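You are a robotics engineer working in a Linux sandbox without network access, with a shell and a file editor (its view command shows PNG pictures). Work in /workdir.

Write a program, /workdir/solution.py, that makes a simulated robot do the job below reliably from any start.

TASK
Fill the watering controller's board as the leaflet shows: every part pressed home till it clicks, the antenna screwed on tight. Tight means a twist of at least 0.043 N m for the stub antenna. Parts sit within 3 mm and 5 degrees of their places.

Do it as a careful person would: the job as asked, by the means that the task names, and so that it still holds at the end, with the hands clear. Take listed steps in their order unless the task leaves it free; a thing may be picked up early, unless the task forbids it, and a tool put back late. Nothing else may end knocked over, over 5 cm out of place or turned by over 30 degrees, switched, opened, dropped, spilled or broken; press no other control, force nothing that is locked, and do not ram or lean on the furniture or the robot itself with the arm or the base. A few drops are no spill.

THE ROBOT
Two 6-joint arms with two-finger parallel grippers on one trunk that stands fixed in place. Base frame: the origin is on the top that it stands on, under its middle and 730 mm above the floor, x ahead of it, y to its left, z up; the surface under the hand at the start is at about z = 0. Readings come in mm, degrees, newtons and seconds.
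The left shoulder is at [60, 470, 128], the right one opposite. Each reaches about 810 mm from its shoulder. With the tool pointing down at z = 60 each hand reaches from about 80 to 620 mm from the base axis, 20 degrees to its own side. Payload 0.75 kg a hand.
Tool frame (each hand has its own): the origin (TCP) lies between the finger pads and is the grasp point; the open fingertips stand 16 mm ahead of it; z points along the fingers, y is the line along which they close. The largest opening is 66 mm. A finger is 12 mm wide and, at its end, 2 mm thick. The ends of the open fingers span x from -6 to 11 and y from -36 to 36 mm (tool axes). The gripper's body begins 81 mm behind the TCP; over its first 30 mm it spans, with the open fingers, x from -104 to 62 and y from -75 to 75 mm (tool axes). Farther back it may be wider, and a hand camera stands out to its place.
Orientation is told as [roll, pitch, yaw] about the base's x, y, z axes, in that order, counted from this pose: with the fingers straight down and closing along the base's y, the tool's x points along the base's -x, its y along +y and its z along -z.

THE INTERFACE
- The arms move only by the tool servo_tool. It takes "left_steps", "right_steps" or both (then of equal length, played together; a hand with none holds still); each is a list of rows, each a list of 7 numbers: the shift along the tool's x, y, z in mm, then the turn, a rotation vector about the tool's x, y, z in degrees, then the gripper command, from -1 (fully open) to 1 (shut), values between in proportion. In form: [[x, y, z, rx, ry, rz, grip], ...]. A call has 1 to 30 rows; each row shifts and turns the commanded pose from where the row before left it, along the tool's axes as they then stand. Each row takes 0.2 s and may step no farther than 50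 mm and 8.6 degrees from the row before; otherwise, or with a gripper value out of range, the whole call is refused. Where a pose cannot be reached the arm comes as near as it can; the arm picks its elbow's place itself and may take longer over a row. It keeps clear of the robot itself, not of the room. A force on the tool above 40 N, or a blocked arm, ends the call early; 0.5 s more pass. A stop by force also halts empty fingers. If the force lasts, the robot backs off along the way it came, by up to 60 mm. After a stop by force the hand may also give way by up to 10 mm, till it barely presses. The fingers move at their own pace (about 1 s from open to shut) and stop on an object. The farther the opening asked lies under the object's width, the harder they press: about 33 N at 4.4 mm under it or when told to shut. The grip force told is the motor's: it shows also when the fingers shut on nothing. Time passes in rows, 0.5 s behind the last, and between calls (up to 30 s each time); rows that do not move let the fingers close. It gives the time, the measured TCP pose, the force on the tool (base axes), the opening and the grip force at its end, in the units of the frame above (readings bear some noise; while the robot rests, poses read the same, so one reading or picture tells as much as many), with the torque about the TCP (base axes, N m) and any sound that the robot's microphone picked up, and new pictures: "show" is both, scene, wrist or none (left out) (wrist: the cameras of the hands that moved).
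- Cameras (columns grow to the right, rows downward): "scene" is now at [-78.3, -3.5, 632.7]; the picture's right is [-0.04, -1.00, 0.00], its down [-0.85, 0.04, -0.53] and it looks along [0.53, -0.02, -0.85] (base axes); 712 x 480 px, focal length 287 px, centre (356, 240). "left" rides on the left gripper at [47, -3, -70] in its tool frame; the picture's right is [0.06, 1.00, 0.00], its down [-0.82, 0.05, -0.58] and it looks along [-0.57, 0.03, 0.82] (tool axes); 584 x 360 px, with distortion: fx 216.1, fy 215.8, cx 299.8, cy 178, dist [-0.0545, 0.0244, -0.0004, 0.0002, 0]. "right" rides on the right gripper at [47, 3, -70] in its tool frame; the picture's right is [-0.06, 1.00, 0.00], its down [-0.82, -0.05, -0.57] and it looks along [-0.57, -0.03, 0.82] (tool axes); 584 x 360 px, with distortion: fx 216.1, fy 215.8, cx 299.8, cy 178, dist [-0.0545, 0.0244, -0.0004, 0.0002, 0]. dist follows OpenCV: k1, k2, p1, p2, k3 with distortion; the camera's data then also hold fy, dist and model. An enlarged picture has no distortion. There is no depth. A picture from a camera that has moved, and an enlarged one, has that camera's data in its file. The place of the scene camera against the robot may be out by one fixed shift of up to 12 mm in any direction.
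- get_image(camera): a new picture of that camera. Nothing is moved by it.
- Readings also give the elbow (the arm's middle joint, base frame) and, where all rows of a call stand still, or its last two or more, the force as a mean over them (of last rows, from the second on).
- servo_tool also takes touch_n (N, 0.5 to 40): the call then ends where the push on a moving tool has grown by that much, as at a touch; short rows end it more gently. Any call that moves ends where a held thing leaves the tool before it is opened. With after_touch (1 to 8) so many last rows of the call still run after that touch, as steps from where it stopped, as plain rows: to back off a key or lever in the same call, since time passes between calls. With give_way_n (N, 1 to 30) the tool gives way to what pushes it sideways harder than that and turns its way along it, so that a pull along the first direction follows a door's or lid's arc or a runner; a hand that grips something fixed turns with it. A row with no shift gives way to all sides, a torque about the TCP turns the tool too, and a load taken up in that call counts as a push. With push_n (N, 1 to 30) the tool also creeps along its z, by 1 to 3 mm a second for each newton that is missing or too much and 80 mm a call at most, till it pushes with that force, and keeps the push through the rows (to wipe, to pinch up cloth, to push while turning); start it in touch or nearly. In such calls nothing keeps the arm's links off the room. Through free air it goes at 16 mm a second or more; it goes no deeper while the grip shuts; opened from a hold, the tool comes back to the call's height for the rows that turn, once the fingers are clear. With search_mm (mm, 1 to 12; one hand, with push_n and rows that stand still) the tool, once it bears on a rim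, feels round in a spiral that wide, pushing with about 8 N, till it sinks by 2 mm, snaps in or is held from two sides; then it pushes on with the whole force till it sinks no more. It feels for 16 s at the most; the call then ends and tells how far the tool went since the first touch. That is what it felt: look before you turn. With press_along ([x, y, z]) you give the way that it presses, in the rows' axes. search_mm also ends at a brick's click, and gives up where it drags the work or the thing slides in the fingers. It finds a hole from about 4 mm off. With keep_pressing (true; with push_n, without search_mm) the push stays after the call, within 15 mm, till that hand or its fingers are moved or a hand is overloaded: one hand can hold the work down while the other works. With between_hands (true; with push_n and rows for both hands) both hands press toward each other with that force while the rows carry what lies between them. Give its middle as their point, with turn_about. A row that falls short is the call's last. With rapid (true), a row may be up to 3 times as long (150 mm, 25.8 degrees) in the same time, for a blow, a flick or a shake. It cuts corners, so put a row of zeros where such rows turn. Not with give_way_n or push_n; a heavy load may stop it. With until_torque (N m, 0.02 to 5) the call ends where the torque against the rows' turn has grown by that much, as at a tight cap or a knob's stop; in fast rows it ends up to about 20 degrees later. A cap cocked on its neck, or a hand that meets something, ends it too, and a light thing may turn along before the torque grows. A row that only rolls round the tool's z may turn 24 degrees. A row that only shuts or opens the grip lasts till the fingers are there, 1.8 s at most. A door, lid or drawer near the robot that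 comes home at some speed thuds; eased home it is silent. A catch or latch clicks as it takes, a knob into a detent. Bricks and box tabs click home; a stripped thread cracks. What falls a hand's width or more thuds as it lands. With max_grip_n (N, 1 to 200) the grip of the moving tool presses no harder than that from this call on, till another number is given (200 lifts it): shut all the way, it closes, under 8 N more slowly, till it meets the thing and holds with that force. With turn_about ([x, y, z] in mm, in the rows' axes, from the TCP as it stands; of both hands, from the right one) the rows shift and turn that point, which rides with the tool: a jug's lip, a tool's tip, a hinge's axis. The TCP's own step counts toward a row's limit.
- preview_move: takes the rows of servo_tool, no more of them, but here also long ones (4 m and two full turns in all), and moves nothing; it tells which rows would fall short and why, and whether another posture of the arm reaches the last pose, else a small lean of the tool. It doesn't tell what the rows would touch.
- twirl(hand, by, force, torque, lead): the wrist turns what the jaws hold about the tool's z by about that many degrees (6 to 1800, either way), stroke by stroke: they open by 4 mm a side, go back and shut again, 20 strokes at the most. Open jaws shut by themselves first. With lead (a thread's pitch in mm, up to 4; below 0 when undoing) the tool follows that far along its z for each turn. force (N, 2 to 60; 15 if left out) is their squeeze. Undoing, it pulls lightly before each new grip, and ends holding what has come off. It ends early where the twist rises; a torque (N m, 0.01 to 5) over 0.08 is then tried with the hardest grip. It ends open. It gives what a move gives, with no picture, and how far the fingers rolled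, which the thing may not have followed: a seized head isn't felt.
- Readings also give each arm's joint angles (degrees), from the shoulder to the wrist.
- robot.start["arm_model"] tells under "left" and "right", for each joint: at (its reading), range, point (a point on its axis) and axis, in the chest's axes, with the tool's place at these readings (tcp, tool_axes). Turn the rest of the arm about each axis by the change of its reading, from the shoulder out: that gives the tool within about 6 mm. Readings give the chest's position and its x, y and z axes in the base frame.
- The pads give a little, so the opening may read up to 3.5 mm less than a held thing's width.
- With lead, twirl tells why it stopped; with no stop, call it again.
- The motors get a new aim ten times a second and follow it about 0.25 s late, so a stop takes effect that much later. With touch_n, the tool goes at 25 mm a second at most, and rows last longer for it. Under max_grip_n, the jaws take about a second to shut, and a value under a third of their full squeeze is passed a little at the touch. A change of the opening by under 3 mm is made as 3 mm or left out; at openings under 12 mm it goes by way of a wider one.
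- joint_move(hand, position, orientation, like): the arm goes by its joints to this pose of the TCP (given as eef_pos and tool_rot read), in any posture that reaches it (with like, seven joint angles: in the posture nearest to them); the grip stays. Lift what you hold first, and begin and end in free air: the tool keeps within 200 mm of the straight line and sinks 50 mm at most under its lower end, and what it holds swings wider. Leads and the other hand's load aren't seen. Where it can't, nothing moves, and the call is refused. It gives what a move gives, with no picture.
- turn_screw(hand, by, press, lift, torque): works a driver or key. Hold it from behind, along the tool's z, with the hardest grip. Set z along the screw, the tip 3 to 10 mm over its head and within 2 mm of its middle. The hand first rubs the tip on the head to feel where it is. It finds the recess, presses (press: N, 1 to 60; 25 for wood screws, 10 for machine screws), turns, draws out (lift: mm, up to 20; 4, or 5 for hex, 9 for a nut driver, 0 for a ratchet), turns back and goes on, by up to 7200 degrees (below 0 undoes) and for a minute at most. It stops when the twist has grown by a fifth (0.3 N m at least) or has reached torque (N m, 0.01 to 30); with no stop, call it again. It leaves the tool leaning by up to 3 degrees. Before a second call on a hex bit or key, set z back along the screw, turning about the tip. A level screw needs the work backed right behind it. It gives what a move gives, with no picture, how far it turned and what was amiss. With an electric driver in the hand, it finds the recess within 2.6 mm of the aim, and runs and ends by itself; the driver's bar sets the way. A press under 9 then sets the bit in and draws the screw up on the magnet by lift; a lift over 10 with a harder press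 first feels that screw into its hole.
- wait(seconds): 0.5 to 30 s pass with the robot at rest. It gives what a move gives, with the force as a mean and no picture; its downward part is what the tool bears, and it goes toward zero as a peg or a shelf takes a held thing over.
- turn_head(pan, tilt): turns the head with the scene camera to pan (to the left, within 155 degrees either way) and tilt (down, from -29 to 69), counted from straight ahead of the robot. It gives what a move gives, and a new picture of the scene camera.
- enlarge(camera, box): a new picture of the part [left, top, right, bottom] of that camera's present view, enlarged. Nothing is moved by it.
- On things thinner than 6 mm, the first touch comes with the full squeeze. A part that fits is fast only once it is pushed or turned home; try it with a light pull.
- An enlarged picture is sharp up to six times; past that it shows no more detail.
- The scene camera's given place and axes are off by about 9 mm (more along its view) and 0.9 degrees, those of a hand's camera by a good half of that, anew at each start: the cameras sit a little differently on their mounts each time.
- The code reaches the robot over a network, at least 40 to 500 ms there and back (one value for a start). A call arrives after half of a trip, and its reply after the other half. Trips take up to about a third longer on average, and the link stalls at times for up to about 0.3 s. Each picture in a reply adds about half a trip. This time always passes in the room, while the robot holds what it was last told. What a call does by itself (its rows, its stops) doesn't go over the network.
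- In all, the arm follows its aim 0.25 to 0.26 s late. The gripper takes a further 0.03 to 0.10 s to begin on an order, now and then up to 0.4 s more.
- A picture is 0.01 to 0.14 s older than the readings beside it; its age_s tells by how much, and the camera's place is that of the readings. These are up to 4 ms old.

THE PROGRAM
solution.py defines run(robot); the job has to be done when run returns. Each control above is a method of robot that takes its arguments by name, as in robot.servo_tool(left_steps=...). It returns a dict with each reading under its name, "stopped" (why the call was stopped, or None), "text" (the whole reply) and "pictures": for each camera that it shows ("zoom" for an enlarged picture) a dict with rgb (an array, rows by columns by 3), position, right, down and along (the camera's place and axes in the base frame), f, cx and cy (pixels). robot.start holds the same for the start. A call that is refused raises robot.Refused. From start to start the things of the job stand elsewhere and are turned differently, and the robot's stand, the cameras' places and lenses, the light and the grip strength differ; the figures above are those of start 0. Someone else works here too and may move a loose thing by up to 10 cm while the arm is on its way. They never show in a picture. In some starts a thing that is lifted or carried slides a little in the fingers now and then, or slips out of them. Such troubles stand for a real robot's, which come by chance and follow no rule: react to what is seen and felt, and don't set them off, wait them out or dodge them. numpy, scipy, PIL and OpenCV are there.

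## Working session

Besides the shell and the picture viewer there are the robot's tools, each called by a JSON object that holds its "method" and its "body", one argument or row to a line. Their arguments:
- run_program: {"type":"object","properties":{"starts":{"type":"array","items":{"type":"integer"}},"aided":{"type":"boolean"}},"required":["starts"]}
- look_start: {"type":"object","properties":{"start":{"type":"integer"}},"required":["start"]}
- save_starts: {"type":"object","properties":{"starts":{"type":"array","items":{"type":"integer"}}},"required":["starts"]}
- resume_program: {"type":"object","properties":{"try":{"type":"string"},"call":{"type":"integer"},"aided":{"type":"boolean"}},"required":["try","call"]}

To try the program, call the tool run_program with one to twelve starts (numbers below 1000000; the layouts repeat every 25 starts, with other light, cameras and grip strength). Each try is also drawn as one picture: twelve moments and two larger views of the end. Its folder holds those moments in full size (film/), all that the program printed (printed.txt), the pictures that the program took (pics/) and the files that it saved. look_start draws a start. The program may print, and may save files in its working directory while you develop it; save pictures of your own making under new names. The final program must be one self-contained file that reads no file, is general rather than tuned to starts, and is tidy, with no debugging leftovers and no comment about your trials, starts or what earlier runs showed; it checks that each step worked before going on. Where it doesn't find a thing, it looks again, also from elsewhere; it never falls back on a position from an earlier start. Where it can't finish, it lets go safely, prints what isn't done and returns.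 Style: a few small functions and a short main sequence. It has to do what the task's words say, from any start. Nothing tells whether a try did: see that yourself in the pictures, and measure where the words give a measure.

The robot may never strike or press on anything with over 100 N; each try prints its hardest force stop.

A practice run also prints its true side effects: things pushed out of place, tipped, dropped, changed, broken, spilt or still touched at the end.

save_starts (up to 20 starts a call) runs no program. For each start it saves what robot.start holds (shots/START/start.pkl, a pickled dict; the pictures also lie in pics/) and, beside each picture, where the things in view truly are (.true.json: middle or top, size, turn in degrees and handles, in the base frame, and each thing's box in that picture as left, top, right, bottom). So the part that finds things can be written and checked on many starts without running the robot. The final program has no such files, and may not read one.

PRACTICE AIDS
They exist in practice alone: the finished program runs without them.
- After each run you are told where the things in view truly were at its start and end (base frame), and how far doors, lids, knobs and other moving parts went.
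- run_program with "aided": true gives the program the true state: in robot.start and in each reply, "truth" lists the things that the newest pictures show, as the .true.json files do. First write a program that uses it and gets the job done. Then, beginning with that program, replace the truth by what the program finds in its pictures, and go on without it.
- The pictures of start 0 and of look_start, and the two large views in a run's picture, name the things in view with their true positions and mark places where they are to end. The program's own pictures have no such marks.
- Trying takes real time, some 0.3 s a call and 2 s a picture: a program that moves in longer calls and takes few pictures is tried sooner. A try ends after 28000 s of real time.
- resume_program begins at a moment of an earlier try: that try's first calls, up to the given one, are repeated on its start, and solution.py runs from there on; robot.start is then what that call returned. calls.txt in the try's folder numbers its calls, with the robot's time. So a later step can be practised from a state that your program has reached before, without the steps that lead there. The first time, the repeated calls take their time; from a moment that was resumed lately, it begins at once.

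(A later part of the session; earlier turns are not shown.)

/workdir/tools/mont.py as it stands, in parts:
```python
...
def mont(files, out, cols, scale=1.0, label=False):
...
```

{"method": "run_program", "body": {
  "starts": [175,176,177,178,179,180,181,182,183,184,185,186]
}}

```text
start 175: the program ran to its end; ended at 1165 s after 675 calls; force stops 0; side effects: none; picture: runs/033_start175/film.png
truly, at the start (base frame, mm): carrier board middle [328.0, -65.0, 26.0], turned -90.0 degrees; valve relay middle [354.0, 127.0, 23.0], turned -95.0 degrees; terminal block middle [470.0, 158.0, 17.0], turned 10.0 degrees; valve relay middle [162.0, 316.0, 12.0], turned 6.0 degrees; terminal block middle [458.0, -22.0, 17.0], turned -71.0 degrees; valve relay middle [353.0, 274.0, 23.0], turned -70.0 degrees; terminal block middle [465.0, -77.0, 17.0], turned 29.0 degrees; valve relay middle [509.0, -161.0, 23.0], turned -171.0 degrees; terminal block middle [500.0, -86.0, 17.0], turned 178.0 degrees; power module middle [334.0, -260.0, 23.0], turned -88.0 degrees; wireless board middle [199.0, -341.0, 15.0], turned 49.0 degrees; main controller middle [269.0, 130.0, 20.0], turned -89.0 degrees; timer board middle [188.0, 161.0, 10.0], turned -158.0 degrees; soil sensor board middle [316.0, 196.0, 21.0], turned 29.0 degrees; display module middle [184.0, -115.0, 9.0], turned 28.0 degrees; alarm buzzer middle [280.0, -312.0, 21.0], turned 159.0 degrees
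truly, at the end (base frame, mm): carrier board middle [334.0, -95.0, 26.0], turned -91.0 degrees; valve relay middle [360.0, -71.0, 36.0], turned -91.0 degrees; terminal block middle [407.0, 16.0, 34.0], turned 89.0 degrees; valve relay middle [361.0, 17.0, 36.0], turned -91.0 degrees; terminal block middle [407.0, -28.0, 34.0], turned 89.0 degrees; valve relay middle [361.0, -27.0, 36.0], turned -91.0 degrees; terminal block middle [406.0, -72.0, 34.0], turned 89.0 degrees; valve relay middle [360.0, -115.0, 36.0], turned -91.0 degrees; terminal block middle [406.0, -116.0, 34.0], turned 90.0 degrees; power module middle [359.0, -159.0, 35.0], turned -91.0 degrees; wireless board middle [357.0, -203.0, 33.0], turned -91.0 degrees; main controller middle [289.0, 14.0, 33.0], turned -91.0 degrees; timer board middle [285.0, -34.0, 33.0], turned -91.0 degrees; soil sensor board middle [284.0, -77.0, 33.0], turned -91.0 degrees; display module middle [284.0, -130.0, 32.0], turned -90.0 degrees; alarm buzzer middle [306.0, -199.0, 34.0], turned -90.0 degrees

start 176: the program ran to its end; ended at 994 s after 577 calls; force stops 0; side effects: none; picture: runs/033_start176/film.png
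truly, at the start (base frame, mm): carrier board middle [278.0, -15.0, 26.0], turned -90.0 degrees; valve relay middle [339.0, 161.0, 23.0], turned -100.0 degrees; terminal block middle [420.0, -197.0, 17.0], turned 122.0 degrees; valve relay middle [291.0, 233.0, 23.0], turned 127.0 degrees; terminal block middle [466.0, -5.0, 17.0], turned 16.0 degrees; valve relay middle [302.0, 328.0, 23.0], turned 145.0 degrees; terminal block middle [411.0, -86.0, 17.0], turned -114.0 degrees; valve relay middle [433.0, 145.0, 23.0], turned -133.0 degrees; terminal block middle [452.0, -126.0, 17.0], turned -139.0 degrees; power module middle [462.0, -218.0, 23.0], turned 5.0 degrees; wireless board middle [131.0, -24.0, 9.0], turned -139.0 degrees; main controller middle [127.0, 159.0, 10.0], turned 123.0 degrees; timer board middle [189.0, 380.0, 20.0], turned 93.0 degrees; soil sensor board middle [180.0, 267.0, 21.0], turned -32.0 degrees; display module middle [116.0, -168.0, 8.0], turned -169.0 degrees; alarm buzzer middle [246.0, -207.0, 21.0], turned 96.0 degrees
truly, at the end (base frame, mm): carrier board middle [278.0, -15.0, 26.0], turned -90.0 degrees; valve relay middle [304.0, 9.0, 36.0], turned -90.0 degrees; terminal block middle [350.0, -35.0, 34.0], turned 90.0 degrees; valve relay middle [304.0, 53.0, 36.0], turned -90.0 degrees; terminal block middle [350.0, 97.0, 34.0], turned 90.0 degrees; valve relay middle [304.0, 97.0, 36.0], turned -90.0 degrees; terminal block middle [350.0, 53.0, 34.0], turned 90.0 degrees; valve relay middle [304.0, -35.0, 36.0], turned -90.0 degrees; terminal block middle [350.0, 9.0, 34.0], turned 90.0 degrees; power module middle [304.0, -79.0, 35.0], turned -90.0 degrees; wireless board middle [302.0, -123.0, 33.0], turned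 -90.0 degrees; main controller middle [232.0, 93.0, 33.0], turned -90.0 degrees; timer board middle [228.0, 45.0, 33.0], turned -90.0 degrees; soil sensor board middle [228.0, 2.0, 33.0], turned -90.0 degrees; display module middle [228.0, -51.0, 32.0], turned -90.0 degrees; alarm buzzer middle [251.0, -119.0, 34.0], turned -90.0 degrees

start 177: the program ran to its end; ended at 946 s after 570 calls; force stops 0; side effects: none; picture: runs/033_start177/film.png
truly, at the start (base frame, mm): carrier board middle [328.0, 35.0, 26.0], turned -90.0 degrees; valve relay middle [336.0, 244.0, 23.0], turned -31.0 degrees; terminal block middle [492.0, 27.0, 17.0], turned -118.0 degrees; valve relay middle [164.0, 362.0, 12.0], turned -152.0 degrees; terminal block middle [448.0, -15.0, 17.0], turned 88.0 degrees; valve relay middle [241.0, 319.0, 23.0], turned -8.0 degrees; terminal block middle [380.0, -170.0, 17.0], turned -1.0 degrees; valve relay middle [432.0, 227.0, 23.0], turned -87.0 degrees; terminal block middle [491.0, 217.0, 17.0], turned -73.0 degrees; power module middle [472.0, -122.0, 23.0], turned -165.0 degrees; wireless board middle [263.0, -287.0, 20.0], turned -165.0 degrees; main controller middle [179.0, 118.0, 10.0], turned -37.0 degrees; timer board middle [276.0, 422.0, 20.0], turned -5.0 degrees; soil sensor board middle [233.0, 258.0, 21.0], turned -116.0 degrees; display module middle [173.0, -157.0, 8.0], turned -151.0 degrees; alarm buzzer middle [164.0, -65.0, 10.0], turned -64.0 degrees
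truly, at the end (base frame, mm): carrier board middle [328.0, 35.0, 26.0], turned -90.0 degrees; valve relay middle [354.0, 59.0, 36.0], turned -90.0 degrees; terminal block middle [400.0, 103.0, 34.0], turned 90.0 degrees; valve relay middle [354.0, 147.0, 36.0], turned -90.0 degrees; terminal block middle [400.0, 59.0, 34.0], turned 90.0 degrees; valve relay middle [354.0, 103.0, 36.0], turned -90.0 degrees; terminal block middle [400.0, 15.0, 34.0], turned 90.0 degrees; valve relay middle [354.0, 15.0, 36.0], turned -90.0 degrees; terminal block middle [400.0, 147.0, 34.0], turned 90.0 degrees; power module middle [354.0, -29.0, 35.0], turned -89.0 degrees; wireless board middle [352.0, -73.0, 33.0], turned -90.0 degrees; main controller middle [282.0, 143.0, 33.0], turned -90.0 degrees; timer board middle [278.0, 95.0, 33.0], turned -90.0 degrees; soil sensor board middle [278.0, 52.0, 33.0], turned -90.0 degrees; display module middle [278.0, -1.0, 32.0], turned -90.0 degrees; alarm buzzer middle [301.0, -69.0, 34.0], turned -90.0 degrees

start 178: the program ran to its end; ended at 1114 s after 597 calls; force stops 0; side effects: none; picture: runs/033_start178/film.png
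truly, at the start (base frame, mm): carrier board middle [279.0, -15.0, 26.0], turned -90.0 degrees; valve relay middle [303.0, 177.0, 23.0], turned -95.0 degrees; terminal block middle [447.0, 16.0, 17.0], turned 136.0 degrees; valve relay middle [174.0, 241.0, 23.0], turned -27.0 degrees; terminal block middle [460.0, -21.0, 17.0], turned 136.0 degrees; valve relay middle [265.0, 300.0, 23.0], turned 32.0 degrees; terminal block middle [391.0, 195.0, 17.0], turned -9.0 degrees; valve relay middle [446.0, 150.0, 23.0], turned 20.0 degrees; terminal block middle [469.0, -97.0, 17.0], turned 35.0 degrees; power module middle [320.0, -220.0, 23.0], turned 38.0 degrees; wireless board middle [115.0, -219.0, 9.0], turned -136.0 degrees; main controller middle [118.0, 63.0, 9.0], turned 12.0 degrees; timer board middle [137.0, 326.0, 9.0], turned -13.0 degrees; soil sensor board middle [262.0, 373.0, 21.0], turned 60.0 degrees; display module middle [110.0, -299.0, 8.0], turned 20.0 degrees; alarm buzzer middle [269.0, -347.0, 21.0], turned -18.0 degrees
truly, at the end (base frame, mm): carrier board middle [278.0, -15.0, 26.0], turned -90.0 degrees; valve relay middle [304.0, 9.0, 36.0], turned -89.0 degrees; terminal block middle [350.0, 53.0, 34.0], turned 90.0 degrees; valve relay middle [304.0, 53.0, 36.0], turned -90.0 degrees; terminal block middle [350.0, 9.0, 34.0], turned 90.0 degrees; valve relay middle [304.0, 97.0, 36.0], turned -90.0 degrees; terminal block middle [350.0, 97.0, 34.0], turned 90.0 degrees; valve relay middle [304.0, -35.0, 36.0], turned -90.0 degrees; terminal block middle [350.0, -35.0, 34.0], turned 90.0 degrees; power module middle [304.0, -79.0, 35.0], turned -90.0 degrees; wireless board middle [302.0, -123.0, 33.0], turned -90.0 degrees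; main controller middle [232.0, 93.0, 33.0], turned -90.0 degrees; timer board middle [228.0, 45.0, 33.0], turned -90.0 degrees; soil sensor board middle [228.0, 2.0, 33.0], turned -90.0 degrees; display module middle [228.0, -51.0, 32.0], turned -90.0 degrees; alarm buzzer middle [251.0, -119.0, 34.0], turned -89.0 degrees

start 179: the program ran to its end; ended at 1073 s after 603 calls; force stops 0; side effects: none; picture: runs/033_start179/film.png
truly, at the start (base frame, mm): carrier board middle [278.0, -15.0, 26.0], turned -90.0 degrees; valve relay middle [456.0, 137.0, 23.0], turned 174.0 degrees; terminal block middle [446.0, -27.0, 17.0], turned -170.0 degrees; valve relay middle [218.0, 211.0, 23.0], turned 135.0 degrees; terminal block middle [468.0, 17.0, 17.0], turned 178.0 degrees; valve relay middle [135.0, 252.0, 12.0], turned 17.0 degrees; terminal block middle [424.0, 15.0, 17.0], turned -130.0 degrees; valve relay middle [401.0, 170.0, 23.0], turned 154.0 degrees; terminal block middle [398.0, -232.0, 17.0], turned -19.0 degrees; power module middle [450.0, -116.0, 23.0], turned 147.0 degrees; wireless board middle [132.0, -304.0, 10.0], turned 78.0 degrees; main controller middle [121.0, 145.0, 9.0], turned -128.0 degrees; timer board middle [284.0, 372.0, 20.0], turned -28.0 degrees; soil sensor board middle [205.0, 342.0, 21.0], turned 170.0 degrees; display module middle [229.0, -241.0, 19.0], turned 82.0 degrees; alarm buzzer middle [288.0, -344.0, 21.0], turned -107.0 degrees
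truly, at the end (base frame, mm): carrier board middle [278.0, -15.0, 26.0], turned -90.0 degrees; valve relay middle [304.0, -35.0, 36.0], turned -90.0 degrees; terminal block middle [350.0, 9.0, 34.0], turned 90.0 degrees; valve relay middle [304.0, 53.0, 36.0], turned -90.0 degrees; terminal block middle [350.0, 97.0, 34.0], turned 90.0 degrees; valve relay middle [304.0, 97.0, 36.0], turned -90.0 degrees; terminal block middle [350.0, 53.0, 34.0], turned 90.0 degrees; valve relay middle [304.0, 9.0, 36.0], turned -90.0 degrees; terminal block middle [350.0, -35.0, 34.0], turned 90.0 degrees; power module middle [304.0, -79.0, 35.0], turned -90.0 degrees; wireless board middle [302.0, -123.0, 33.0], turned -90.0 degrees; main controller middle [232.0, 93.0, 33.0], turned -90.0 degrees; timer board middle [228.0, 45.0, 33.0], turned -90.0 degrees; soil sensor board middle [228.0, 2.0, 33.0], turned -90.0 degrees; display module middle [228.0, -51.0, 32.0], turned -90.0 degrees; alarm buzzer middle [251.0, -119.0, 34.0], turned -90.0 degrees

start 180: the program ran to its end; ended at 1214 s after 635 calls; force stops 0; side effects: none; picture: runs/033_start180/film.png
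truly, at the start (base frame, mm): carrier board middle [328.0, -65.0, 26.0], turned -90.0 degrees; valve relay middle [409.0, 116.0, 23.0], turned -50.0 degrees; terminal block middle [497.0, 36.0, 17.0], turned -178.0 degrees; valve relay middle [324.0, 189.0, 23.0], turned -97.0 degrees; terminal block middle [488.0, -4.0, 17.0], turned -135.0 degrees; valve relay middle [271.0, 138.0, 23.0], turned -82.0 degrees; terminal block middle [519.0, -174.0, 17.0], turned -171.0 degrees; valve relay middle [475.0, 127.0, 23.0], turned 153.0 degrees; terminal block middle [449.0, -131.0, 17.0], turned 99.0 degrees; power module middle [368.0, -277.0, 23.0], turned -28.0 degrees; wireless board middle [358.0, -347.0, 20.0], turned -159.0 degrees; main controller middle [156.0, 15.0, 9.0], turned -97.0 degrees; timer board middle [210.0, 190.0, 15.0], turned 54.0 degrees; soil sensor board middle [343.0, 353.0, 10.0], turned -73.0 degrees; display module middle [167.0, -327.0, 8.0], turned -8.0 degrees; alarm buzzer middle [189.0, -271.0, 9.0], turned -27.0 degrees
truly, at the end (base frame, mm): carrier board middle [328.0, -65.0, 26.0], turned -90.0 degrees; valve relay middle [354.0, -85.0, 36.0], turned -90.0 degrees; terminal block middle [400.0, 47.0, 34.0], turned 90.0 degrees; valve relay middle [354.0, 47.0, 36.0], turned -90.0 degrees; terminal block middle [400.0, 3.0, 34.0], turned 90.0 degrees; valve relay middle [354.0, 3.0, 36.0], turned -90.0 degrees; terminal block middle [400.0, -85.0, 34.0], turned 89.0 degrees; valve relay middle [354.0, -41.0, 36.0], turned -90.0 degrees; terminal block middle [400.0, -41.0, 34.0], turned 90.0 degrees; power module middle [354.0, -129.0, 35.0], turned -90.0 degrees; wireless board middle [352.0, -173.0, 33.0], turned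 -90.0 degrees; main controller middle [282.0, 43.0, 33.0], turned -90.0 degrees; timer board middle [278.0, -5.0, 33.0], turned -90.0 degrees; soil sensor board middle [278.0, -48.0, 33.0], turned -90.0 degrees; display module middle [278.0, -101.0, 32.0], turned -90.0 degrees; alarm buzzer middle [301.0, -169.0, 34.0], turned -90.0 degrees

start 181: the program ran to its end; ended at 1102 s after 598 calls; force stops 0; side effects: none; picture: runs/033_start181/film.png
truly, at the start (base frame, mm): carrier board middle [328.0, -15.0, 26.0], turned -90.0 degrees; valve relay middle [354.0, 177.0, 23.0], turned -95.0 degrees; terminal block middle [508.0, 135.0, 17.0], turned 93.0 degrees; valve relay middle [197.0, 361.0, 18.0], turned 109.0 degrees; terminal block middle [516.0, 192.0, 17.0], turned 23.0 degrees; valve relay middle [267.0, 241.0, 23.0], turned 52.0 degrees; terminal block middle [473.0, -133.0, 17.0], turned 128.0 degrees; valve relay middle [458.0, 198.0, 23.0], turned 53.0 degrees; terminal block middle [471.0, 47.0, 17.0], turned -163.0 degrees; power module middle [334.0, -210.0, 23.0], turned -88.0 degrees; wireless board middle [344.0, -343.0, 20.0], turned 170.0 degrees; main controller middle [269.0, 180.0, 20.0], turned -89.0 degrees; timer board middle [196.0, 271.0, 15.0], turned -86.0 degrees; soil sensor board middle [347.0, 374.0, 21.0], turned -90.0 degrees; display module middle [240.0, -335.0, 19.0], turned 86.0 degrees; alarm buzzer middle [312.0, -278.0, 21.0], turned 175.0 degrees
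truly, at the end (base frame, mm): carrier board middle [328.0, -15.0, 26.0], turned -90.0 degrees; valve relay middle [354.0, -35.0, 36.0], turned -91.0 degrees; terminal block middle [400.0, 53.0, 34.0], turned 90.0 degrees; valve relay middle [354.0, 97.0, 36.0], turned -90.0 degrees; terminal block middle [400.0, 97.0, 34.0], turned 90.0 degrees; valve relay middle [354.0, 53.0, 36.0], turned -91.0 degrees; terminal block middle [400.0, -35.0, 34.0], turned 89.0 degrees; valve relay middle [354.0, 9.0, 36.0], turned -90.0 degrees; terminal block middle [400.0, 9.0, 34.0], turned 90.0 degrees; power module middle [353.0, -79.0, 35.0], turned -90.0 degrees; wireless board middle [351.0, -123.0, 33.0], turned -90.0 degrees; main controller middle [282.0, 94.0, 33.0], turned -90.0 degrees; timer board middle [278.0, 46.0, 33.0], turned -90.0 degrees; soil sensor board middle [278.0, 3.0, 33.0], turned -90.0 degrees; display module middle [277.0, -50.0, 32.0], turned -90.0 degrees; alarm buzzer middle [300.0, -119.0, 34.0], turned -91.0 degrees

start 182: the program ran to its end; ended at 1010 s after 591 calls; force stops 0; side effects: none; picture: runs/033_start182/film.png
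truly, at the start (base frame, mm): carrier board middle [279.0, -15.0, 26.0], turned -90.0 degrees; valve relay middle [284.0, 166.0, 23.0], turned -174.0 degrees; terminal block middle [351.0, 161.0, 17.0], turned -121.0 degrees; valve relay middle [306.0, 264.0, 23.0], turned 76.0 degrees; terminal block middle [414.0, -239.0, 17.0], turned 13.0 degrees; valve relay middle [263.0, 374.0, 23.0], turned -67.0 degrees; terminal block middle [414.0, -136.0, 17.0], turned -114.0 degrees; valve relay middle [452.0, 14.0, 23.0], turned 55.0 degrees; terminal block middle [438.0, 166.0, 17.0], turned -153.0 degrees; power module middle [266.0, -225.0, 23.0], turned -124.0 degrees; wireless board middle [128.0, -112.0, 9.0], turned 6.0 degrees; main controller middle [204.0, 178.0, 20.0], turned 73.0 degrees; timer board middle [130.0, 257.0, 9.0], turned -150.0 degrees; soil sensor board middle [133.0, 359.0, 10.0], turned 21.0 degrees; display module middle [113.0, -310.0, 8.0], turned 178.0 degrees; alarm buzzer middle [303.0, -333.0, 21.0], turned -38.0 degrees
truly, at the end (base frame, mm): carrier board middle [262.0, -40.0, 26.0], turned -90.0 degrees; valve relay middle [288.0, -16.0, 36.0], turned -90.0 degrees; terminal block middle [334.0, 28.0, 34.0], turned 90.0 degrees; valve relay middle [288.0, 28.0, 36.0], turned -90.0 degrees; terminal block middle [334.0, -60.0, 34.0], turned 90.0 degrees; valve relay middle [288.0, 72.0, 36.0], turned -90.0 degrees; terminal block middle [334.0, -16.0, 34.0], turned 90.0 degrees; valve relay middle [288.0, -60.0, 36.0], turned -90.0 degrees; terminal block middle [334.0, 72.0, 34.0], turned 90.0 degrees; power module middle [288.0, -104.0, 35.0], turned -90.0 degrees; wireless board middle [287.0, -148.0, 33.0], turned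 -90.0 degrees; main controller middle [216.0, 67.0, 33.0], turned -90.0 degrees; timer board middle [212.0, 19.0, 33.0], turned -90.0 degrees; soil sensor board middle [212.0, -24.0, 33.0], turned -90.0 degrees; display module middle [212.0, -77.0, 32.0], turned -90.0 degrees; alarm buzzer middle [236.0, -144.0, 34.0], turned -90.0 degrees

start 183: the program ran to its end; ended at 1264 s after 610 calls; force stops 0; side effects: none; picture: runs/033_start183/film.png
truly, at the start (base frame, mm): carrier board middle [278.0, -15.0, 26.0], turned -90.0 degrees; valve relay middle [393.0, 167.0, 23.0], turned 104.0 degrees; terminal block middle [407.0, -81.0, 17.0], turned 173.0 degrees; valve relay middle [155.0, 222.0, 18.0], turned 105.0 degrees; terminal block middle [466.0, -178.0, 17.0], turned 4.0 degrees; valve relay middle [295.0, 215.0, 23.0], turned -52.0 degrees; terminal block middle [401.0, 111.0, 17.0], turned 64.0 degrees; valve relay middle [456.0, 200.0, 23.0], turned 156.0 degrees; terminal block middle [436.0, -136.0, 17.0], turned -46.0 degrees; power module middle [284.0, -210.0, 23.0], turned -88.0 degrees; wireless board middle [301.0, -305.0, 20.0], turned 117.0 degrees; main controller middle [127.0, 96.0, 10.0], turned -70.0 degrees; timer board middle [299.0, 351.0, 20.0], turned 81.0 degrees; soil sensor board middle [122.0, 270.0, 10.0], turned 95.0 degrees; display module middle [135.0, 37.0, 9.0], turned 32.0 degrees; alarm buzzer middle [107.0, -178.0, 10.0], turned -16.0 degrees
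truly, at the end (base frame, mm): carrier board middle [277.0, -16.0, 26.0], turned -91.0 degrees; valve relay middle [303.0, -37.0, 36.0], turned -91.0 degrees; terminal block middle [350.0, 51.0, 34.0], turned 90.0 degrees; valve relay middle [304.0, 95.0, 36.0], turned -91.0 degrees; terminal block middle [349.0, -37.0, 34.0], turned 89.0 degrees; valve relay middle [304.0, 51.0, 36.0], turned -91.0 degrees; terminal block middle [350.0, 95.0, 34.0], turned 89.0 degrees; valve relay middle [304.0, 7.0, 36.0], turned -91.0 degrees; terminal block middle [350.0, 7.0, 34.0], turned 89.0 degrees; power module middle [303.0, -81.0, 35.0], turned -91.0 degrees; wireless board middle [300.0, -125.0, 33.0], turned -90.0 degrees; main controller middle [232.0, 92.0, 33.0], turned -91.0 degrees; timer board middle [228.0, 44.0, 33.0], turned -91.0 degrees; soil sensor board middle [227.0, 1.0, 33.0], turned -91.0 degrees; display module middle [227.0, -52.0, 32.0], turned -91.0 degrees; alarm buzzer middle [249.0, -120.0, 34.0], turned -91.0 degrees

start 184: the program ran to its end; ended at 1108 s after 644 calls; force stops 0; side effects: none; picture: runs/033_start184/film.png
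truly, at the start (base frame, mm): carrier board middle [329.0, -65.0, 26.0], turned -90.0 degrees; valve relay middle [353.0, 127.0, 23.0], turned -95.0 degrees; terminal block middle [370.0, -241.0, 17.0], turned 15.0 degrees; valve relay middle [335.0, 379.0, 12.0], turned 67.0 degrees; terminal block middle [463.0, -16.0, 17.0], turned 126.0 degrees; valve relay middle [291.0, 163.0, 23.0], turned -96.0 degrees; terminal block middle [510.0, -66.0, 17.0], turned 146.0 degrees; valve relay middle [446.0, 150.0, 23.0], turned 103.0 degrees; terminal block middle [503.0, -11.0, 17.0], turned -151.0 degrees; power module middle [491.0, -273.0, 23.0], turned -172.0 degrees; wireless board middle [316.0, -332.0, 20.0], turned -93.0 degrees; main controller middle [171.0, 39.0, 9.0], turned -107.0 degrees; timer board middle [196.0, 338.0, 10.0], turned -28.0 degrees; soil sensor board middle [236.0, 190.0, 21.0], turned -5.0 degrees; display module middle [167.0, -51.0, 8.0], turned -137.0 degrees; alarm buzzer middle [159.0, -291.0, 10.0], turned -30.0 degrees
truly, at the end (base frame, mm): carrier board middle [328.0, -65.0, 26.0], turned -90.0 degrees; valve relay middle [354.0, -41.0, 36.0], turned -90.0 degrees; terminal block middle [400.0, -41.0, 34.0], turned 90.0 degrees; valve relay middle [354.0, -85.0, 36.0], turned -90.0 degrees; terminal block middle [400.0, -85.0, 34.0], turned 90.0 degrees; valve relay middle [354.0, 47.0, 36.0], turned -90.0 degrees; terminal block middle [400.0, 3.0, 34.0], turned 90.0 degrees; valve relay middle [354.0, 3.0, 36.0], turned -90.0 degrees; terminal block middle [400.0, 47.0, 34.0], turned 90.0 degrees; power module middle [354.0, -129.0, 35.0], turned -90.0 degrees; wireless board middle [353.0, -173.0, 33.0], turned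 -90.0 degrees; main controller middle [282.0, 43.0, 33.0], turned -90.0 degrees; timer board middle [278.0, -5.0, 33.0], turned -90.0 degrees; soil sensor board middle [278.0, -48.0, 33.0], turned -90.0 degrees; display module middle [278.0, -101.0, 32.0], turned -90.0 degrees; alarm buzzer middle [302.0, -169.0, 34.0], turned -90.0 degrees

start 185: the program ran to its end; ended at 1501 s after 695 calls; force stops 0; side effects: none; picture: runs/033_start185/film.png
truly, at the start (base frame, mm): carrier board middle [328.0, 35.0, 26.0], turned -90.0 degrees; valve relay middle [343.0, 223.0, 23.0], turned -36.0 degrees; terminal block middle [465.0, 61.0, 17.0], turned 35.0 degrees; valve relay middle [268.0, 375.0, 23.0], turned 3.0 degrees; terminal block middle [453.0, -119.0, 17.0], turned 82.0 degrees; valve relay middle [181.0, 386.0, 12.0], turned 140.0 degrees; terminal block middle [454.0, 183.0, 17.0], turned -140.0 degrees; valve relay middle [473.0, 251.0, 23.0], turned 22.0 degrees; terminal block middle [490.0, -109.0, 17.0], turned -130.0 degrees; power module middle [484.0, -182.0, 23.0], turned -103.0 degrees; wireless board middle [192.0, -111.0, 9.0], turned -3.0 degrees; main controller middle [195.0, 187.0, 10.0], turned 0.0 degrees; timer board middle [356.0, 431.0, 15.0], turned 165.0 degrees; soil sensor board middle [178.0, 335.0, 10.0], turned -103.0 degrees; display module middle [169.0, -25.0, 8.0], turned 4.0 degrees; alarm buzzer middle [375.0, -195.0, 21.0], turned 69.0 degrees
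truly, at the end (base frame, mm): carrier board middle [327.0, 34.0, 26.0], turned -90.0 degrees; valve relay middle [353.0, 14.0, 36.0], turned -90.0 degrees; terminal block middle [400.0, 102.0, 34.0], turned 90.0 degrees; valve relay middle [354.0, 102.0, 36.0], turned -90.0 degrees; terminal block middle [399.0, 14.0, 34.0], turned 90.0 degrees; valve relay middle [354.0, 146.0, 36.0], turned -90.0 degrees; terminal block middle [400.0, 146.0, 34.0], turned 90.0 degrees; valve relay middle [354.0, 58.0, 36.0], turned -90.0 degrees; terminal block middle [400.0, 58.0, 34.0], turned 89.0 degrees; power module middle [353.0, -30.0, 35.0], turned -90.0 degrees; wireless board middle [351.0, -74.0, 33.0], turned -90.0 degrees; main controller middle [282.0, 143.0, 33.0], turned -90.0 degrees; timer board middle [278.0, 95.0, 33.0], turned -90.0 degrees; soil sensor board middle [278.0, 52.0, 33.0], turned -90.0 degrees; display module middle [277.0, -1.0, 32.0], turned -90.0 degrees; alarm buzzer middle [300.0, -69.0, 34.0], turned -90.0 degrees

start 186: the program ran to its end; ended at 1088 s after 589 calls; force stops 0; side effects: none; picture: runs/033_start186/film.png
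truly, at the start (base frame, mm): carrier board middle [278.0, -15.0, 26.0], turned -90.0 degrees; valve relay middle [304.0, 177.0, 23.0], turned -95.0 degrees; terminal block middle [464.0, -74.0, 17.0], turned -36.0 degrees; valve relay middle [212.0, 322.0, 23.0], turned -173.0 degrees; terminal block middle [420.0, -114.0, 17.0], turned 29.0 degrees; valve relay middle [302.0, 348.0, 23.0], turned 112.0 degrees; terminal block middle [465.0, 129.0, 17.0], turned 16.0 degrees; valve relay middle [382.0, 177.0, 23.0], turned -87.0 degrees; terminal block middle [337.0, -198.0, 17.0], turned -135.0 degrees; power module middle [284.0, -210.0, 23.0], turned -88.0 degrees; wireless board middle [119.0, 4.0, 9.0], turned 68.0 degrees; main controller middle [122.0, 151.0, 9.0], turned -129.0 degrees; timer board middle [227.0, 187.0, 20.0], turned -85.0 degrees; soil sensor board middle [152.0, 355.0, 15.0], turned -38.0 degrees; display module middle [119.0, -137.0, 8.0], turned 50.0 degrees; alarm buzzer middle [280.0, -315.0, 21.0], turned -112.0 degrees
truly, at the end (base frame, mm): carrier board middle [278.0, -16.0, 26.0], turned -90.0 degrees; valve relay middle [304.0, 8.0, 36.0], turned -90.0 degrees; terminal block middle [350.0, 52.0, 34.0], turned 90.0 degrees; valve relay middle [304.0, 52.0, 36.0], turned -90.0 degrees; terminal block middle [350.0, 8.0, 34.0], turned 90.0 degrees; valve relay middle [304.0, 96.0, 36.0], turned -90.0 degrees; terminal block middle [350.0, 96.0, 34.0], turned 90.0 degrees; valve relay middle [304.0, -36.0, 36.0], turned -90.0 degrees; terminal block middle [350.0, -36.0, 34.0], turned 90.0 degrees; power module middle [304.0, -80.0, 35.0], turned -90.0 degrees; wireless board middle [302.0, -124.0, 33.0], turned -90.0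 degrees; main controller middle [232.0, 93.0, 33.0], turned -90.0 degrees; timer board middle [228.0, 45.0, 33.0], turned -90.0 degrees; soil sensor board middle [228.0, 2.0, 33.0], turned -91.0 degrees; display module middle [228.0, -51.0, 32.0], turned -90.0 degrees; alarm buzzer middle [251.0, -120.0, 34.0], turned -90.0 degrees
```

```bash
cd /workdir && cmp solution.py tmp/final_033.py && echo same; ls runs | grep 033; for d in runs/033_start*; do echo $d $(ls $d/pics | grep scene.png | tr '\n' ' ') calls=$(wc -l < $d/calls.txt); done; cat tools/mont.py
```

```text
same
033_start175
033_start176
033_start177
033_start178
033_start179
033_start180
033_start181
033_start182
033_start183
033_start184
033_start185
033_start186
runs/033_start175 000_scene.png 003_scene.png 004_scene.png 043_scene.png 066_scene.png 089_scene.png 091_scene.png calls=675
runs/033_start176 000_scene.png 003_scene.png 004_scene.png 027_scene.png 049_scene.png 051_scene.png calls=577
runs/033_start177 000_scene.png 003_scene.png 004_scene.png 026_scene.png 049_scene.png 051_scene.png calls=570
runs/033_start178 000_scene.png 003_scene.png 004_scene.png 027_scene.png 050_scene.png 052_scene.png 494_scene.png calls=597
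runs/033_start179 000_scene.png 003_scene.png 004_scene.png 027_scene.png 050_scene.png 052_scene.png calls=603
runs/033_start180 000_scene.png 003_scene.png 004_scene.png 027_scene.png 050_scene.png 052_scene.png calls=635
runs/033_start181 000_scene.png 003_scene.png 004_scene.png 027_scene.png 050_scene.png 052_scene.png calls=598
runs/033_start182 000_scene.png 003_scene.png 004_scene.png 033_scene.png 055_scene.png 077_scene.png 079_scene.png calls=591
runs/033_start183 000_scene.png 003_scene.png 004_scene.png 028_scene.png 052_scene.png 054_scene.png calls=610
runs/033_start184 000_scene.png 003_scene.png 004_scene.png 026_scene.png 049_scene.png 051_scene.png 342_scene.png calls=644
runs/033_start185 000_scene.png 003_scene.png 004_scene.png 028_scene.png 052_scene.png 054_scene.png 404_scene.png calls=695
runs/033_start186 000_scene.png 003_scene.png 004_scene.png 027_scene.png 050_scene.png 052_scene.png calls=589
import sys
from PIL import Image, ImageDraw
def mont(files, out, cols, scale=1.0, label=False):
    ims=[Image.open(f).convert('RGB') if isinstance(f,str) else Image.fromarray(f) for f in files]
    ims=[i.resize((int(i.width*scale),int(i.height*scale)),Image.LANCZOS) for i in ims]
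    w=max(i.width for i in ims);h=max(i.height for i in ims)
    rows=(len(ims)+cols-1)//cols
    M=Image.new('RGB',(w*cols,h*rows))
    for k,i in enumerate(ims):
        if label and isinstance(files[k],str): ImageDraw.Draw(i).text((2,2),files[k].split('/')[-1],fill=(255,255,0))
        M.paste(i,(k%cols*w,k//cols*h))
    M.save(out)
if __name__=='__main__':
    mont(sys.argv[4:],sys.argv[1],int(sys.argv[2]),float(sys.argv[3]),True)
```

```bash
cd /workdir && for d in runs/033_start*; do echo "== $d"; tail -n 5 $d/printed.txt; ls $d $d/film | head -30; done | head -120
```

```text
== runs/033_start175
runs/033_start175:
calls.txt
film
film.png
pics
printed.txt
solution.py

runs/033_start175/film:
00_0s.png
01_30s.png
02_83s.png
03_115s.png
04_178s.png
05_258s.png
06_409s.png
07_568s.png
08_702s.png
09_825s.png
10_1016s.png
11_1165s.png
== runs/033_start176
runs/033_start176:
calls.txt
film
film.png
pics
printed.txt
solution.py

runs/033_start176/film:
00_0s.png
01_31s.png
02_68s.png
03_114s.png
04_166s.png
05_233s.png
06_328s.png
07_461s.png
08_633s.png
09_740s.png
10_868s.png
11_994s.png
== runs/033_start177
runs/033_start177:
calls.txt
film
film.png
pics
printed.txt
solution.py

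runs/033_start177/film:
00_0s.png
01_35s.png
02_51s.png
03_110s.png
04_149s.png
05_225s.png
06_285s.png
07_407s.png
08_502s.png
09_691s.png
10_808s.png
11_946s.png
== runs/033_start178
runs/033_start178:
calls.txt
film
film.png
pics
printed.txt
solution.py

runs/033_start178/film:
00_0s.png
01_33s.png
02_67s.png
03_128s.png
04_189s.png
05_269s.png
06_344s.png
07_477s.png
08_658s.png
09_828s.png
10_970s.png
11_1114s.png
== runs/033_start179
runs/033_start179:
calls.txt
film
film.png
pics
printed.txt
solution.py

runs/033_start179/film:
00_0s.png
01_33s.png
02_65s.png
03_113s.png
04_169s.png
05_248s.png
06_349s.png
07_482s.png
08_668s.png
09_782s.png
10_925s.png
11_1073s.png
== runs/033_start180
runs/033_start180:
calls.txt
film
film.png
pics
printed.txt
solution.py

runs/033_start180/film:
```

```bash
cd /workdir && python - <<'E'
import glob
from PIL import Image, ImageDraw
fs=sorted(glob.glob('runs/033_start*/film/11_*.png'))
print(Image.open(fs[0]).size)
for half in (0,1):
    ims=[]
    for f in fs[half*6:half*6+6]:
        i=Image.open(f).convert('RGB').crop((270,140,540,300)).resize((810,480),Image.LANCZOS)
        ImageDraw.Draw(i).text((2,2),f.split('/')[1],fill=(255,255,0)); ims.append(i)
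    M=Image.new('RGB',(1620,1440))
    for k,i in enumerate(ims): M.paste(i,(k%2*810,k//2*480))
    M.save(f'tmp/end033_{half}.png')
E
for d in runs/033_start*; do echo "== $d: $(cat $d/printed.txt | wc -c)"; done
```

```text
(640, 400)
== runs/033_start175: 0
== runs/033_start176: 0
== runs/033_start177: 0
== runs/033_start178: 0
== runs/033_start179: 0
== runs/033_start180: 0
== runs/033_start181: 0
== runs/033_start182: 0
== runs/033_start183: 0
== runs/033_start184: 0
== runs/033_start185: 0
== runs/033_start186: 0
```

View /workdir/tmp/end033_0.png

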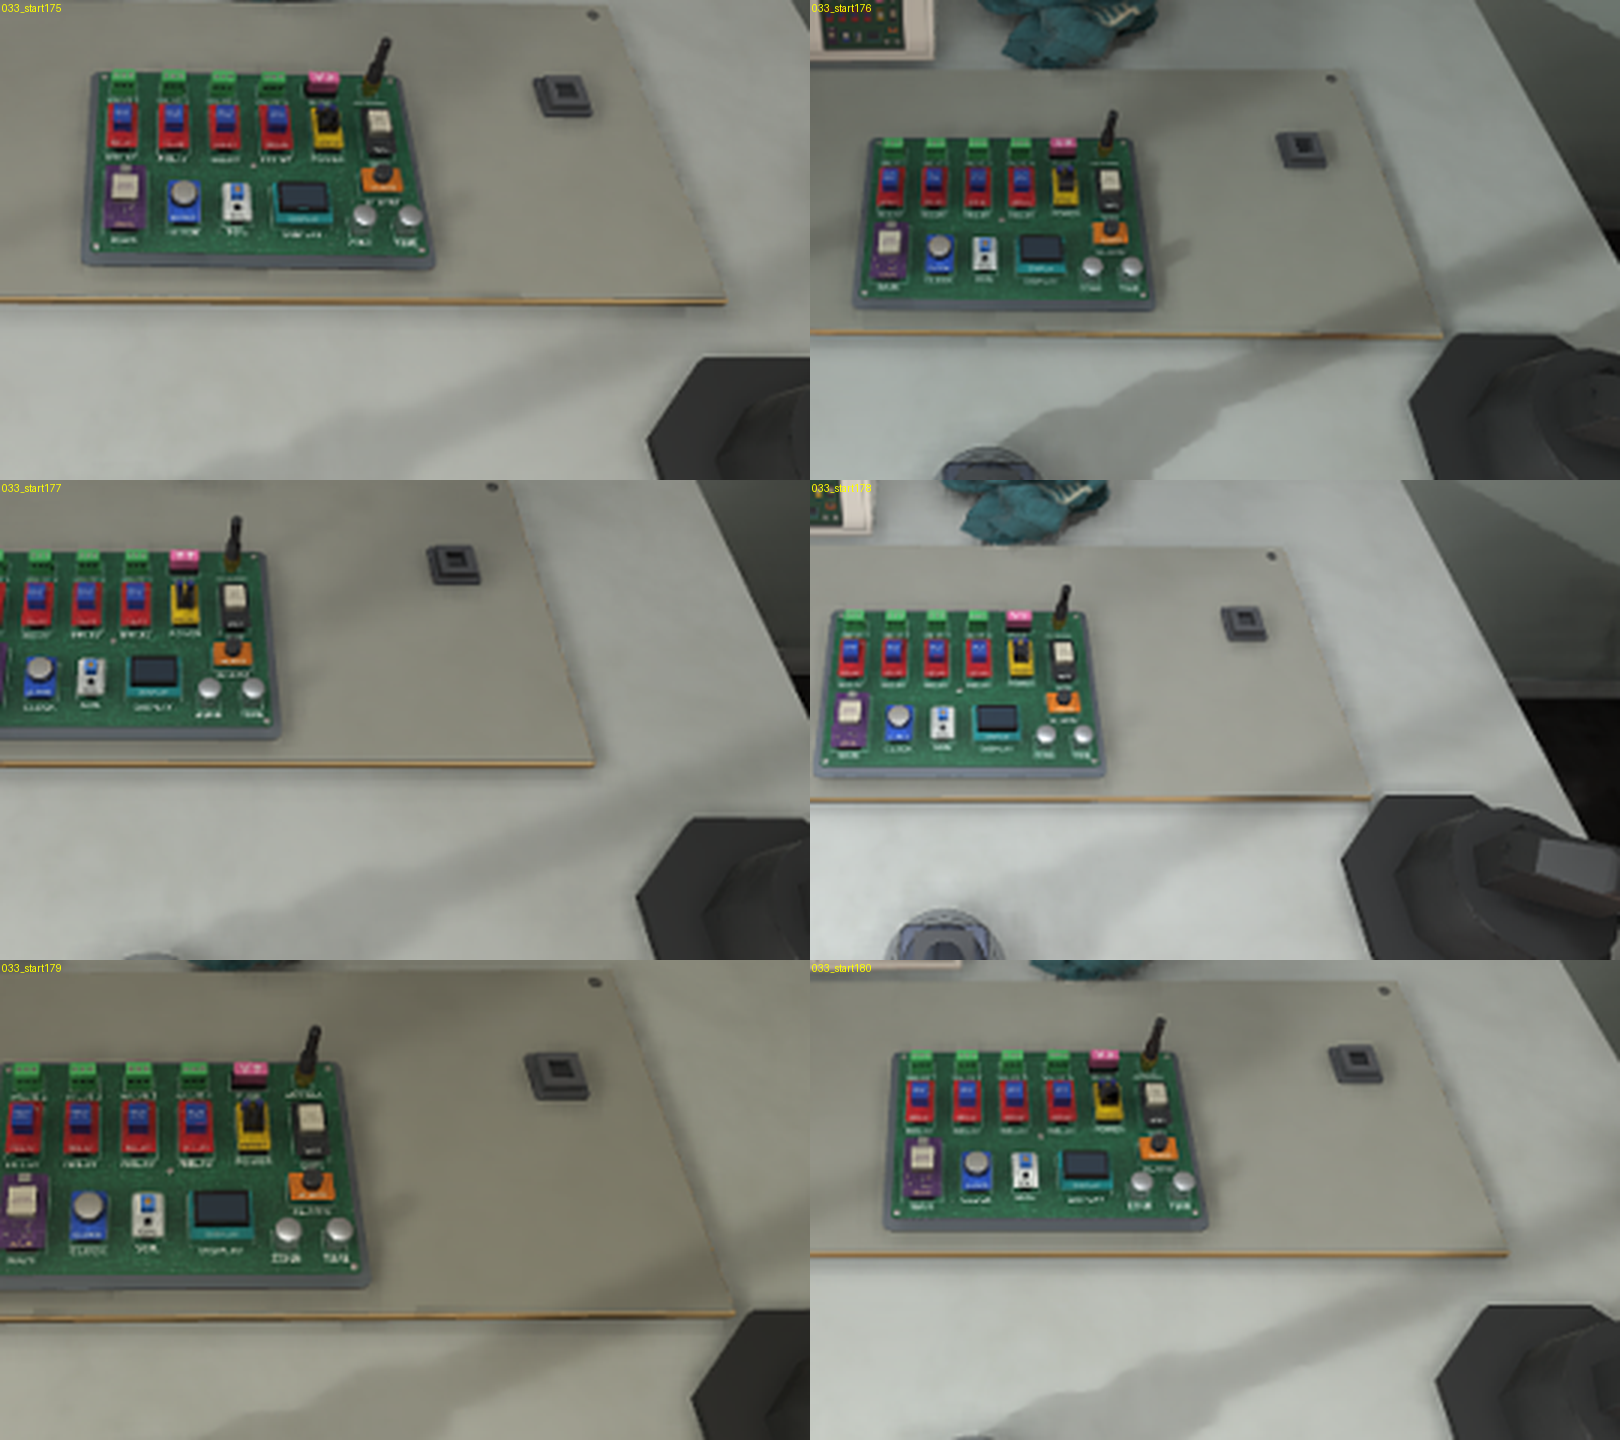

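View /workdir/tmp/end033_1.png

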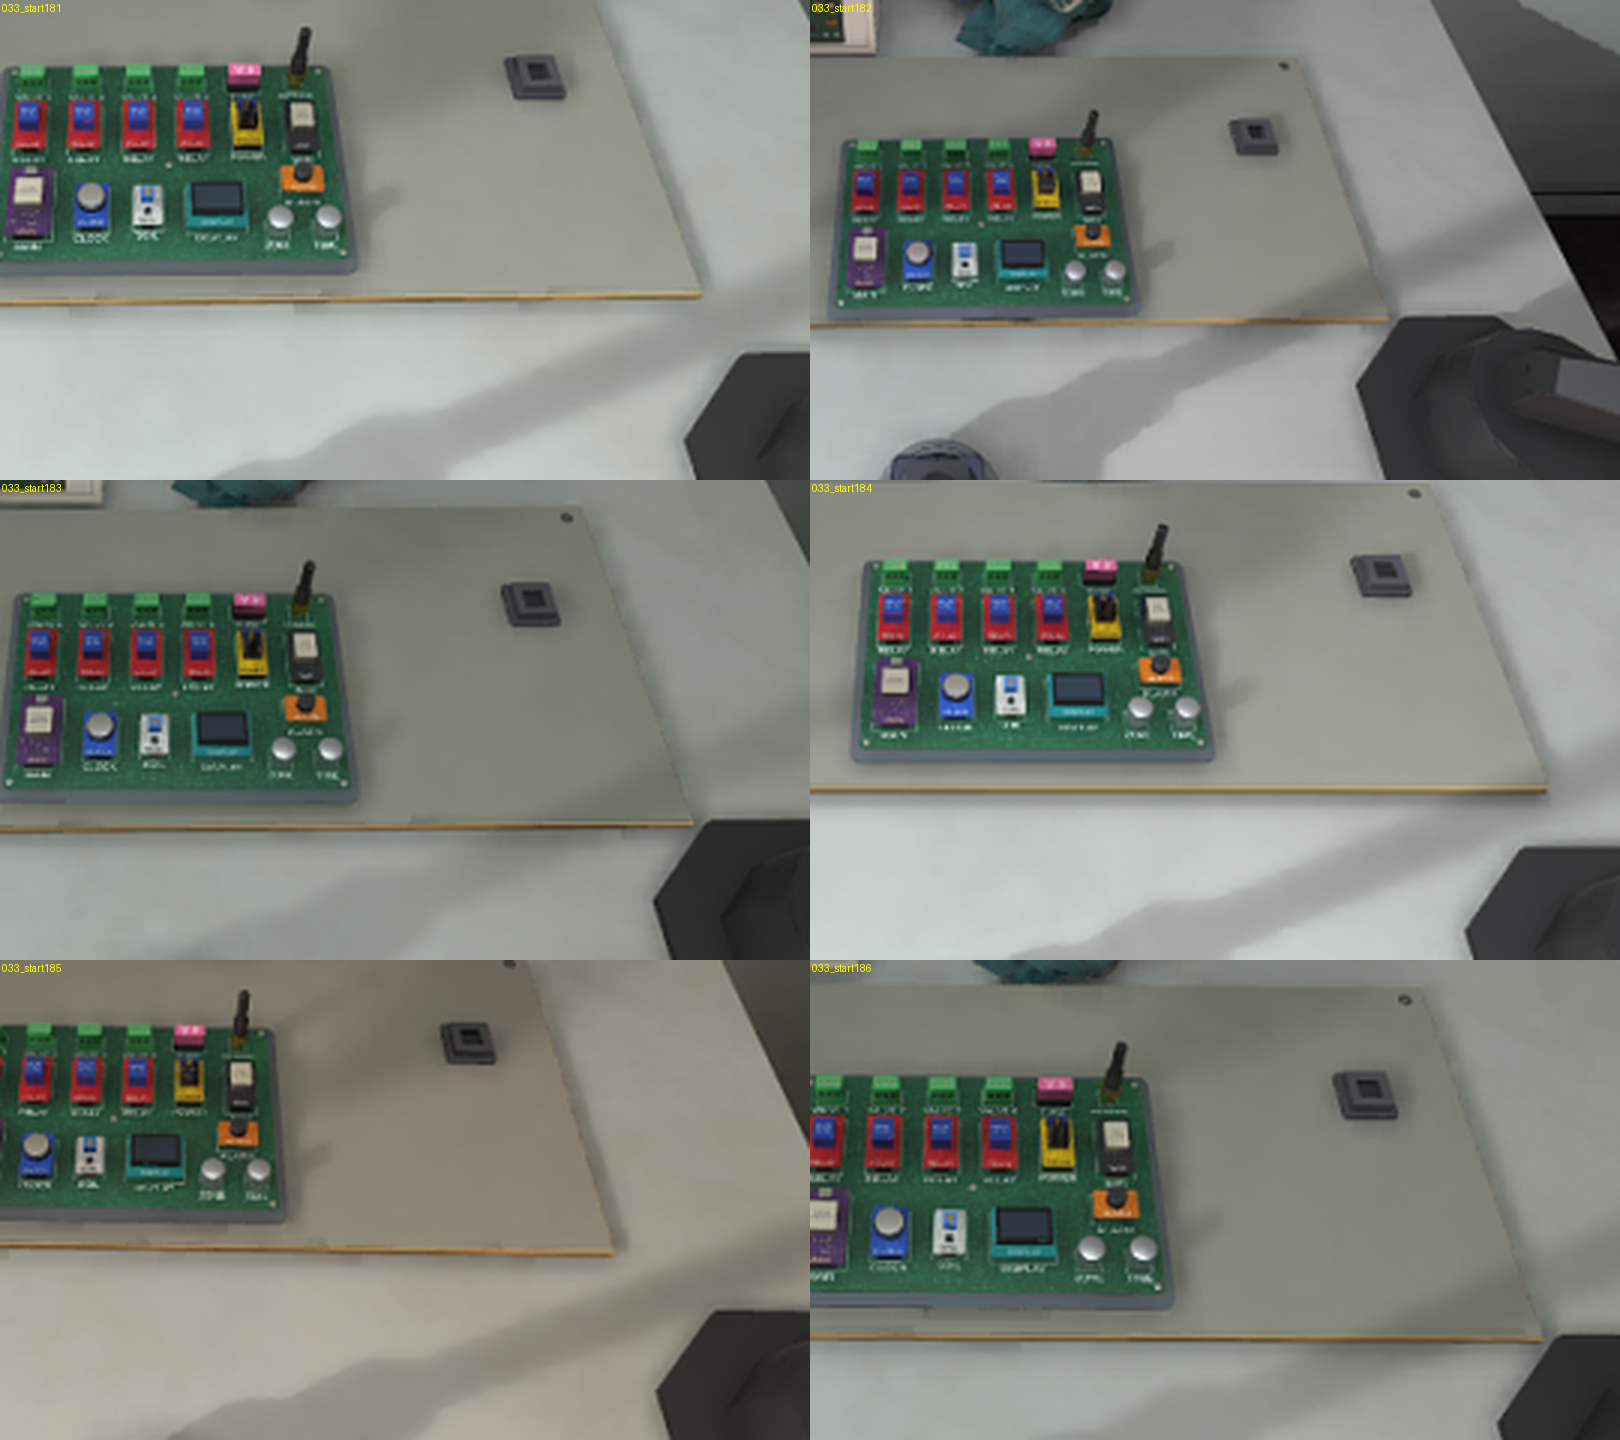

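```bash
cd /workdir && for s in 178:494 184:342 185:404; do d=runs/033_start${s%:*}; n=${s#*:}; echo "== $d"; ls $d/pics/*.png | awk -F/ -v n=$n '{split($NF,a,"_"); if (a[1]+0>=n-14 && a[1]+0<=n+3) printf "%s ", $NF}'; echo; done; head -5 runs/033_start178/calls.txt; python - <<'E'
import glob,sys
sys.path.insert(0,'tools')
from mont import mont
for s,n in ((178,494),(184,342),(185,404)):
    fs=[f for f in sorted(glob.glob(f'runs/033_start{s}/pics/*.png')) if n-13<=int(f.split('/')[-1].split('_')[0])<=n+2]
    from PIL import Image
    ims=[]
    from PIL import ImageDraw
    import numpy as np
    for f in fs:
        i=Image.open(f).convert('RGB'); i.thumbnail((400,300)); ImageDraw.Draw(i).text((2,2),f.split('/')[-1],fill=(255,255,0)); ims.append(np.array(i))
    mont(ims,f'tmp/mis_{s}.png',4)
for s in (175,182):
    fs=sorted(glob.glob(f'runs/033_start{s}/pics/*_scene.png'))[:6]
    mont(fs,f'tmp/brd_{s}.png',3,0.8,True)
E
```

```text
== runs/033_start178
481_zoom.png 484_zoom.png 487_zoom.png 494_scene.png 495_zoom.png 496_zoom.png 497_zoom.png 
== runs/033_start184
342_scene.png 343_zoom.png 344_zoom.png 345_zoom.png 
== runs/033_start185
392_zoom.png 395_zoom.png 398_zoom.png 404_scene.png 405_zoom.png 406_zoom.png 407_zoom.png 
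1 2.1 s joint_move
2 4.3 s joint_move
3 5.5 s turn_head
4 5.8 s get_image
5 6.2 s enlarge
```

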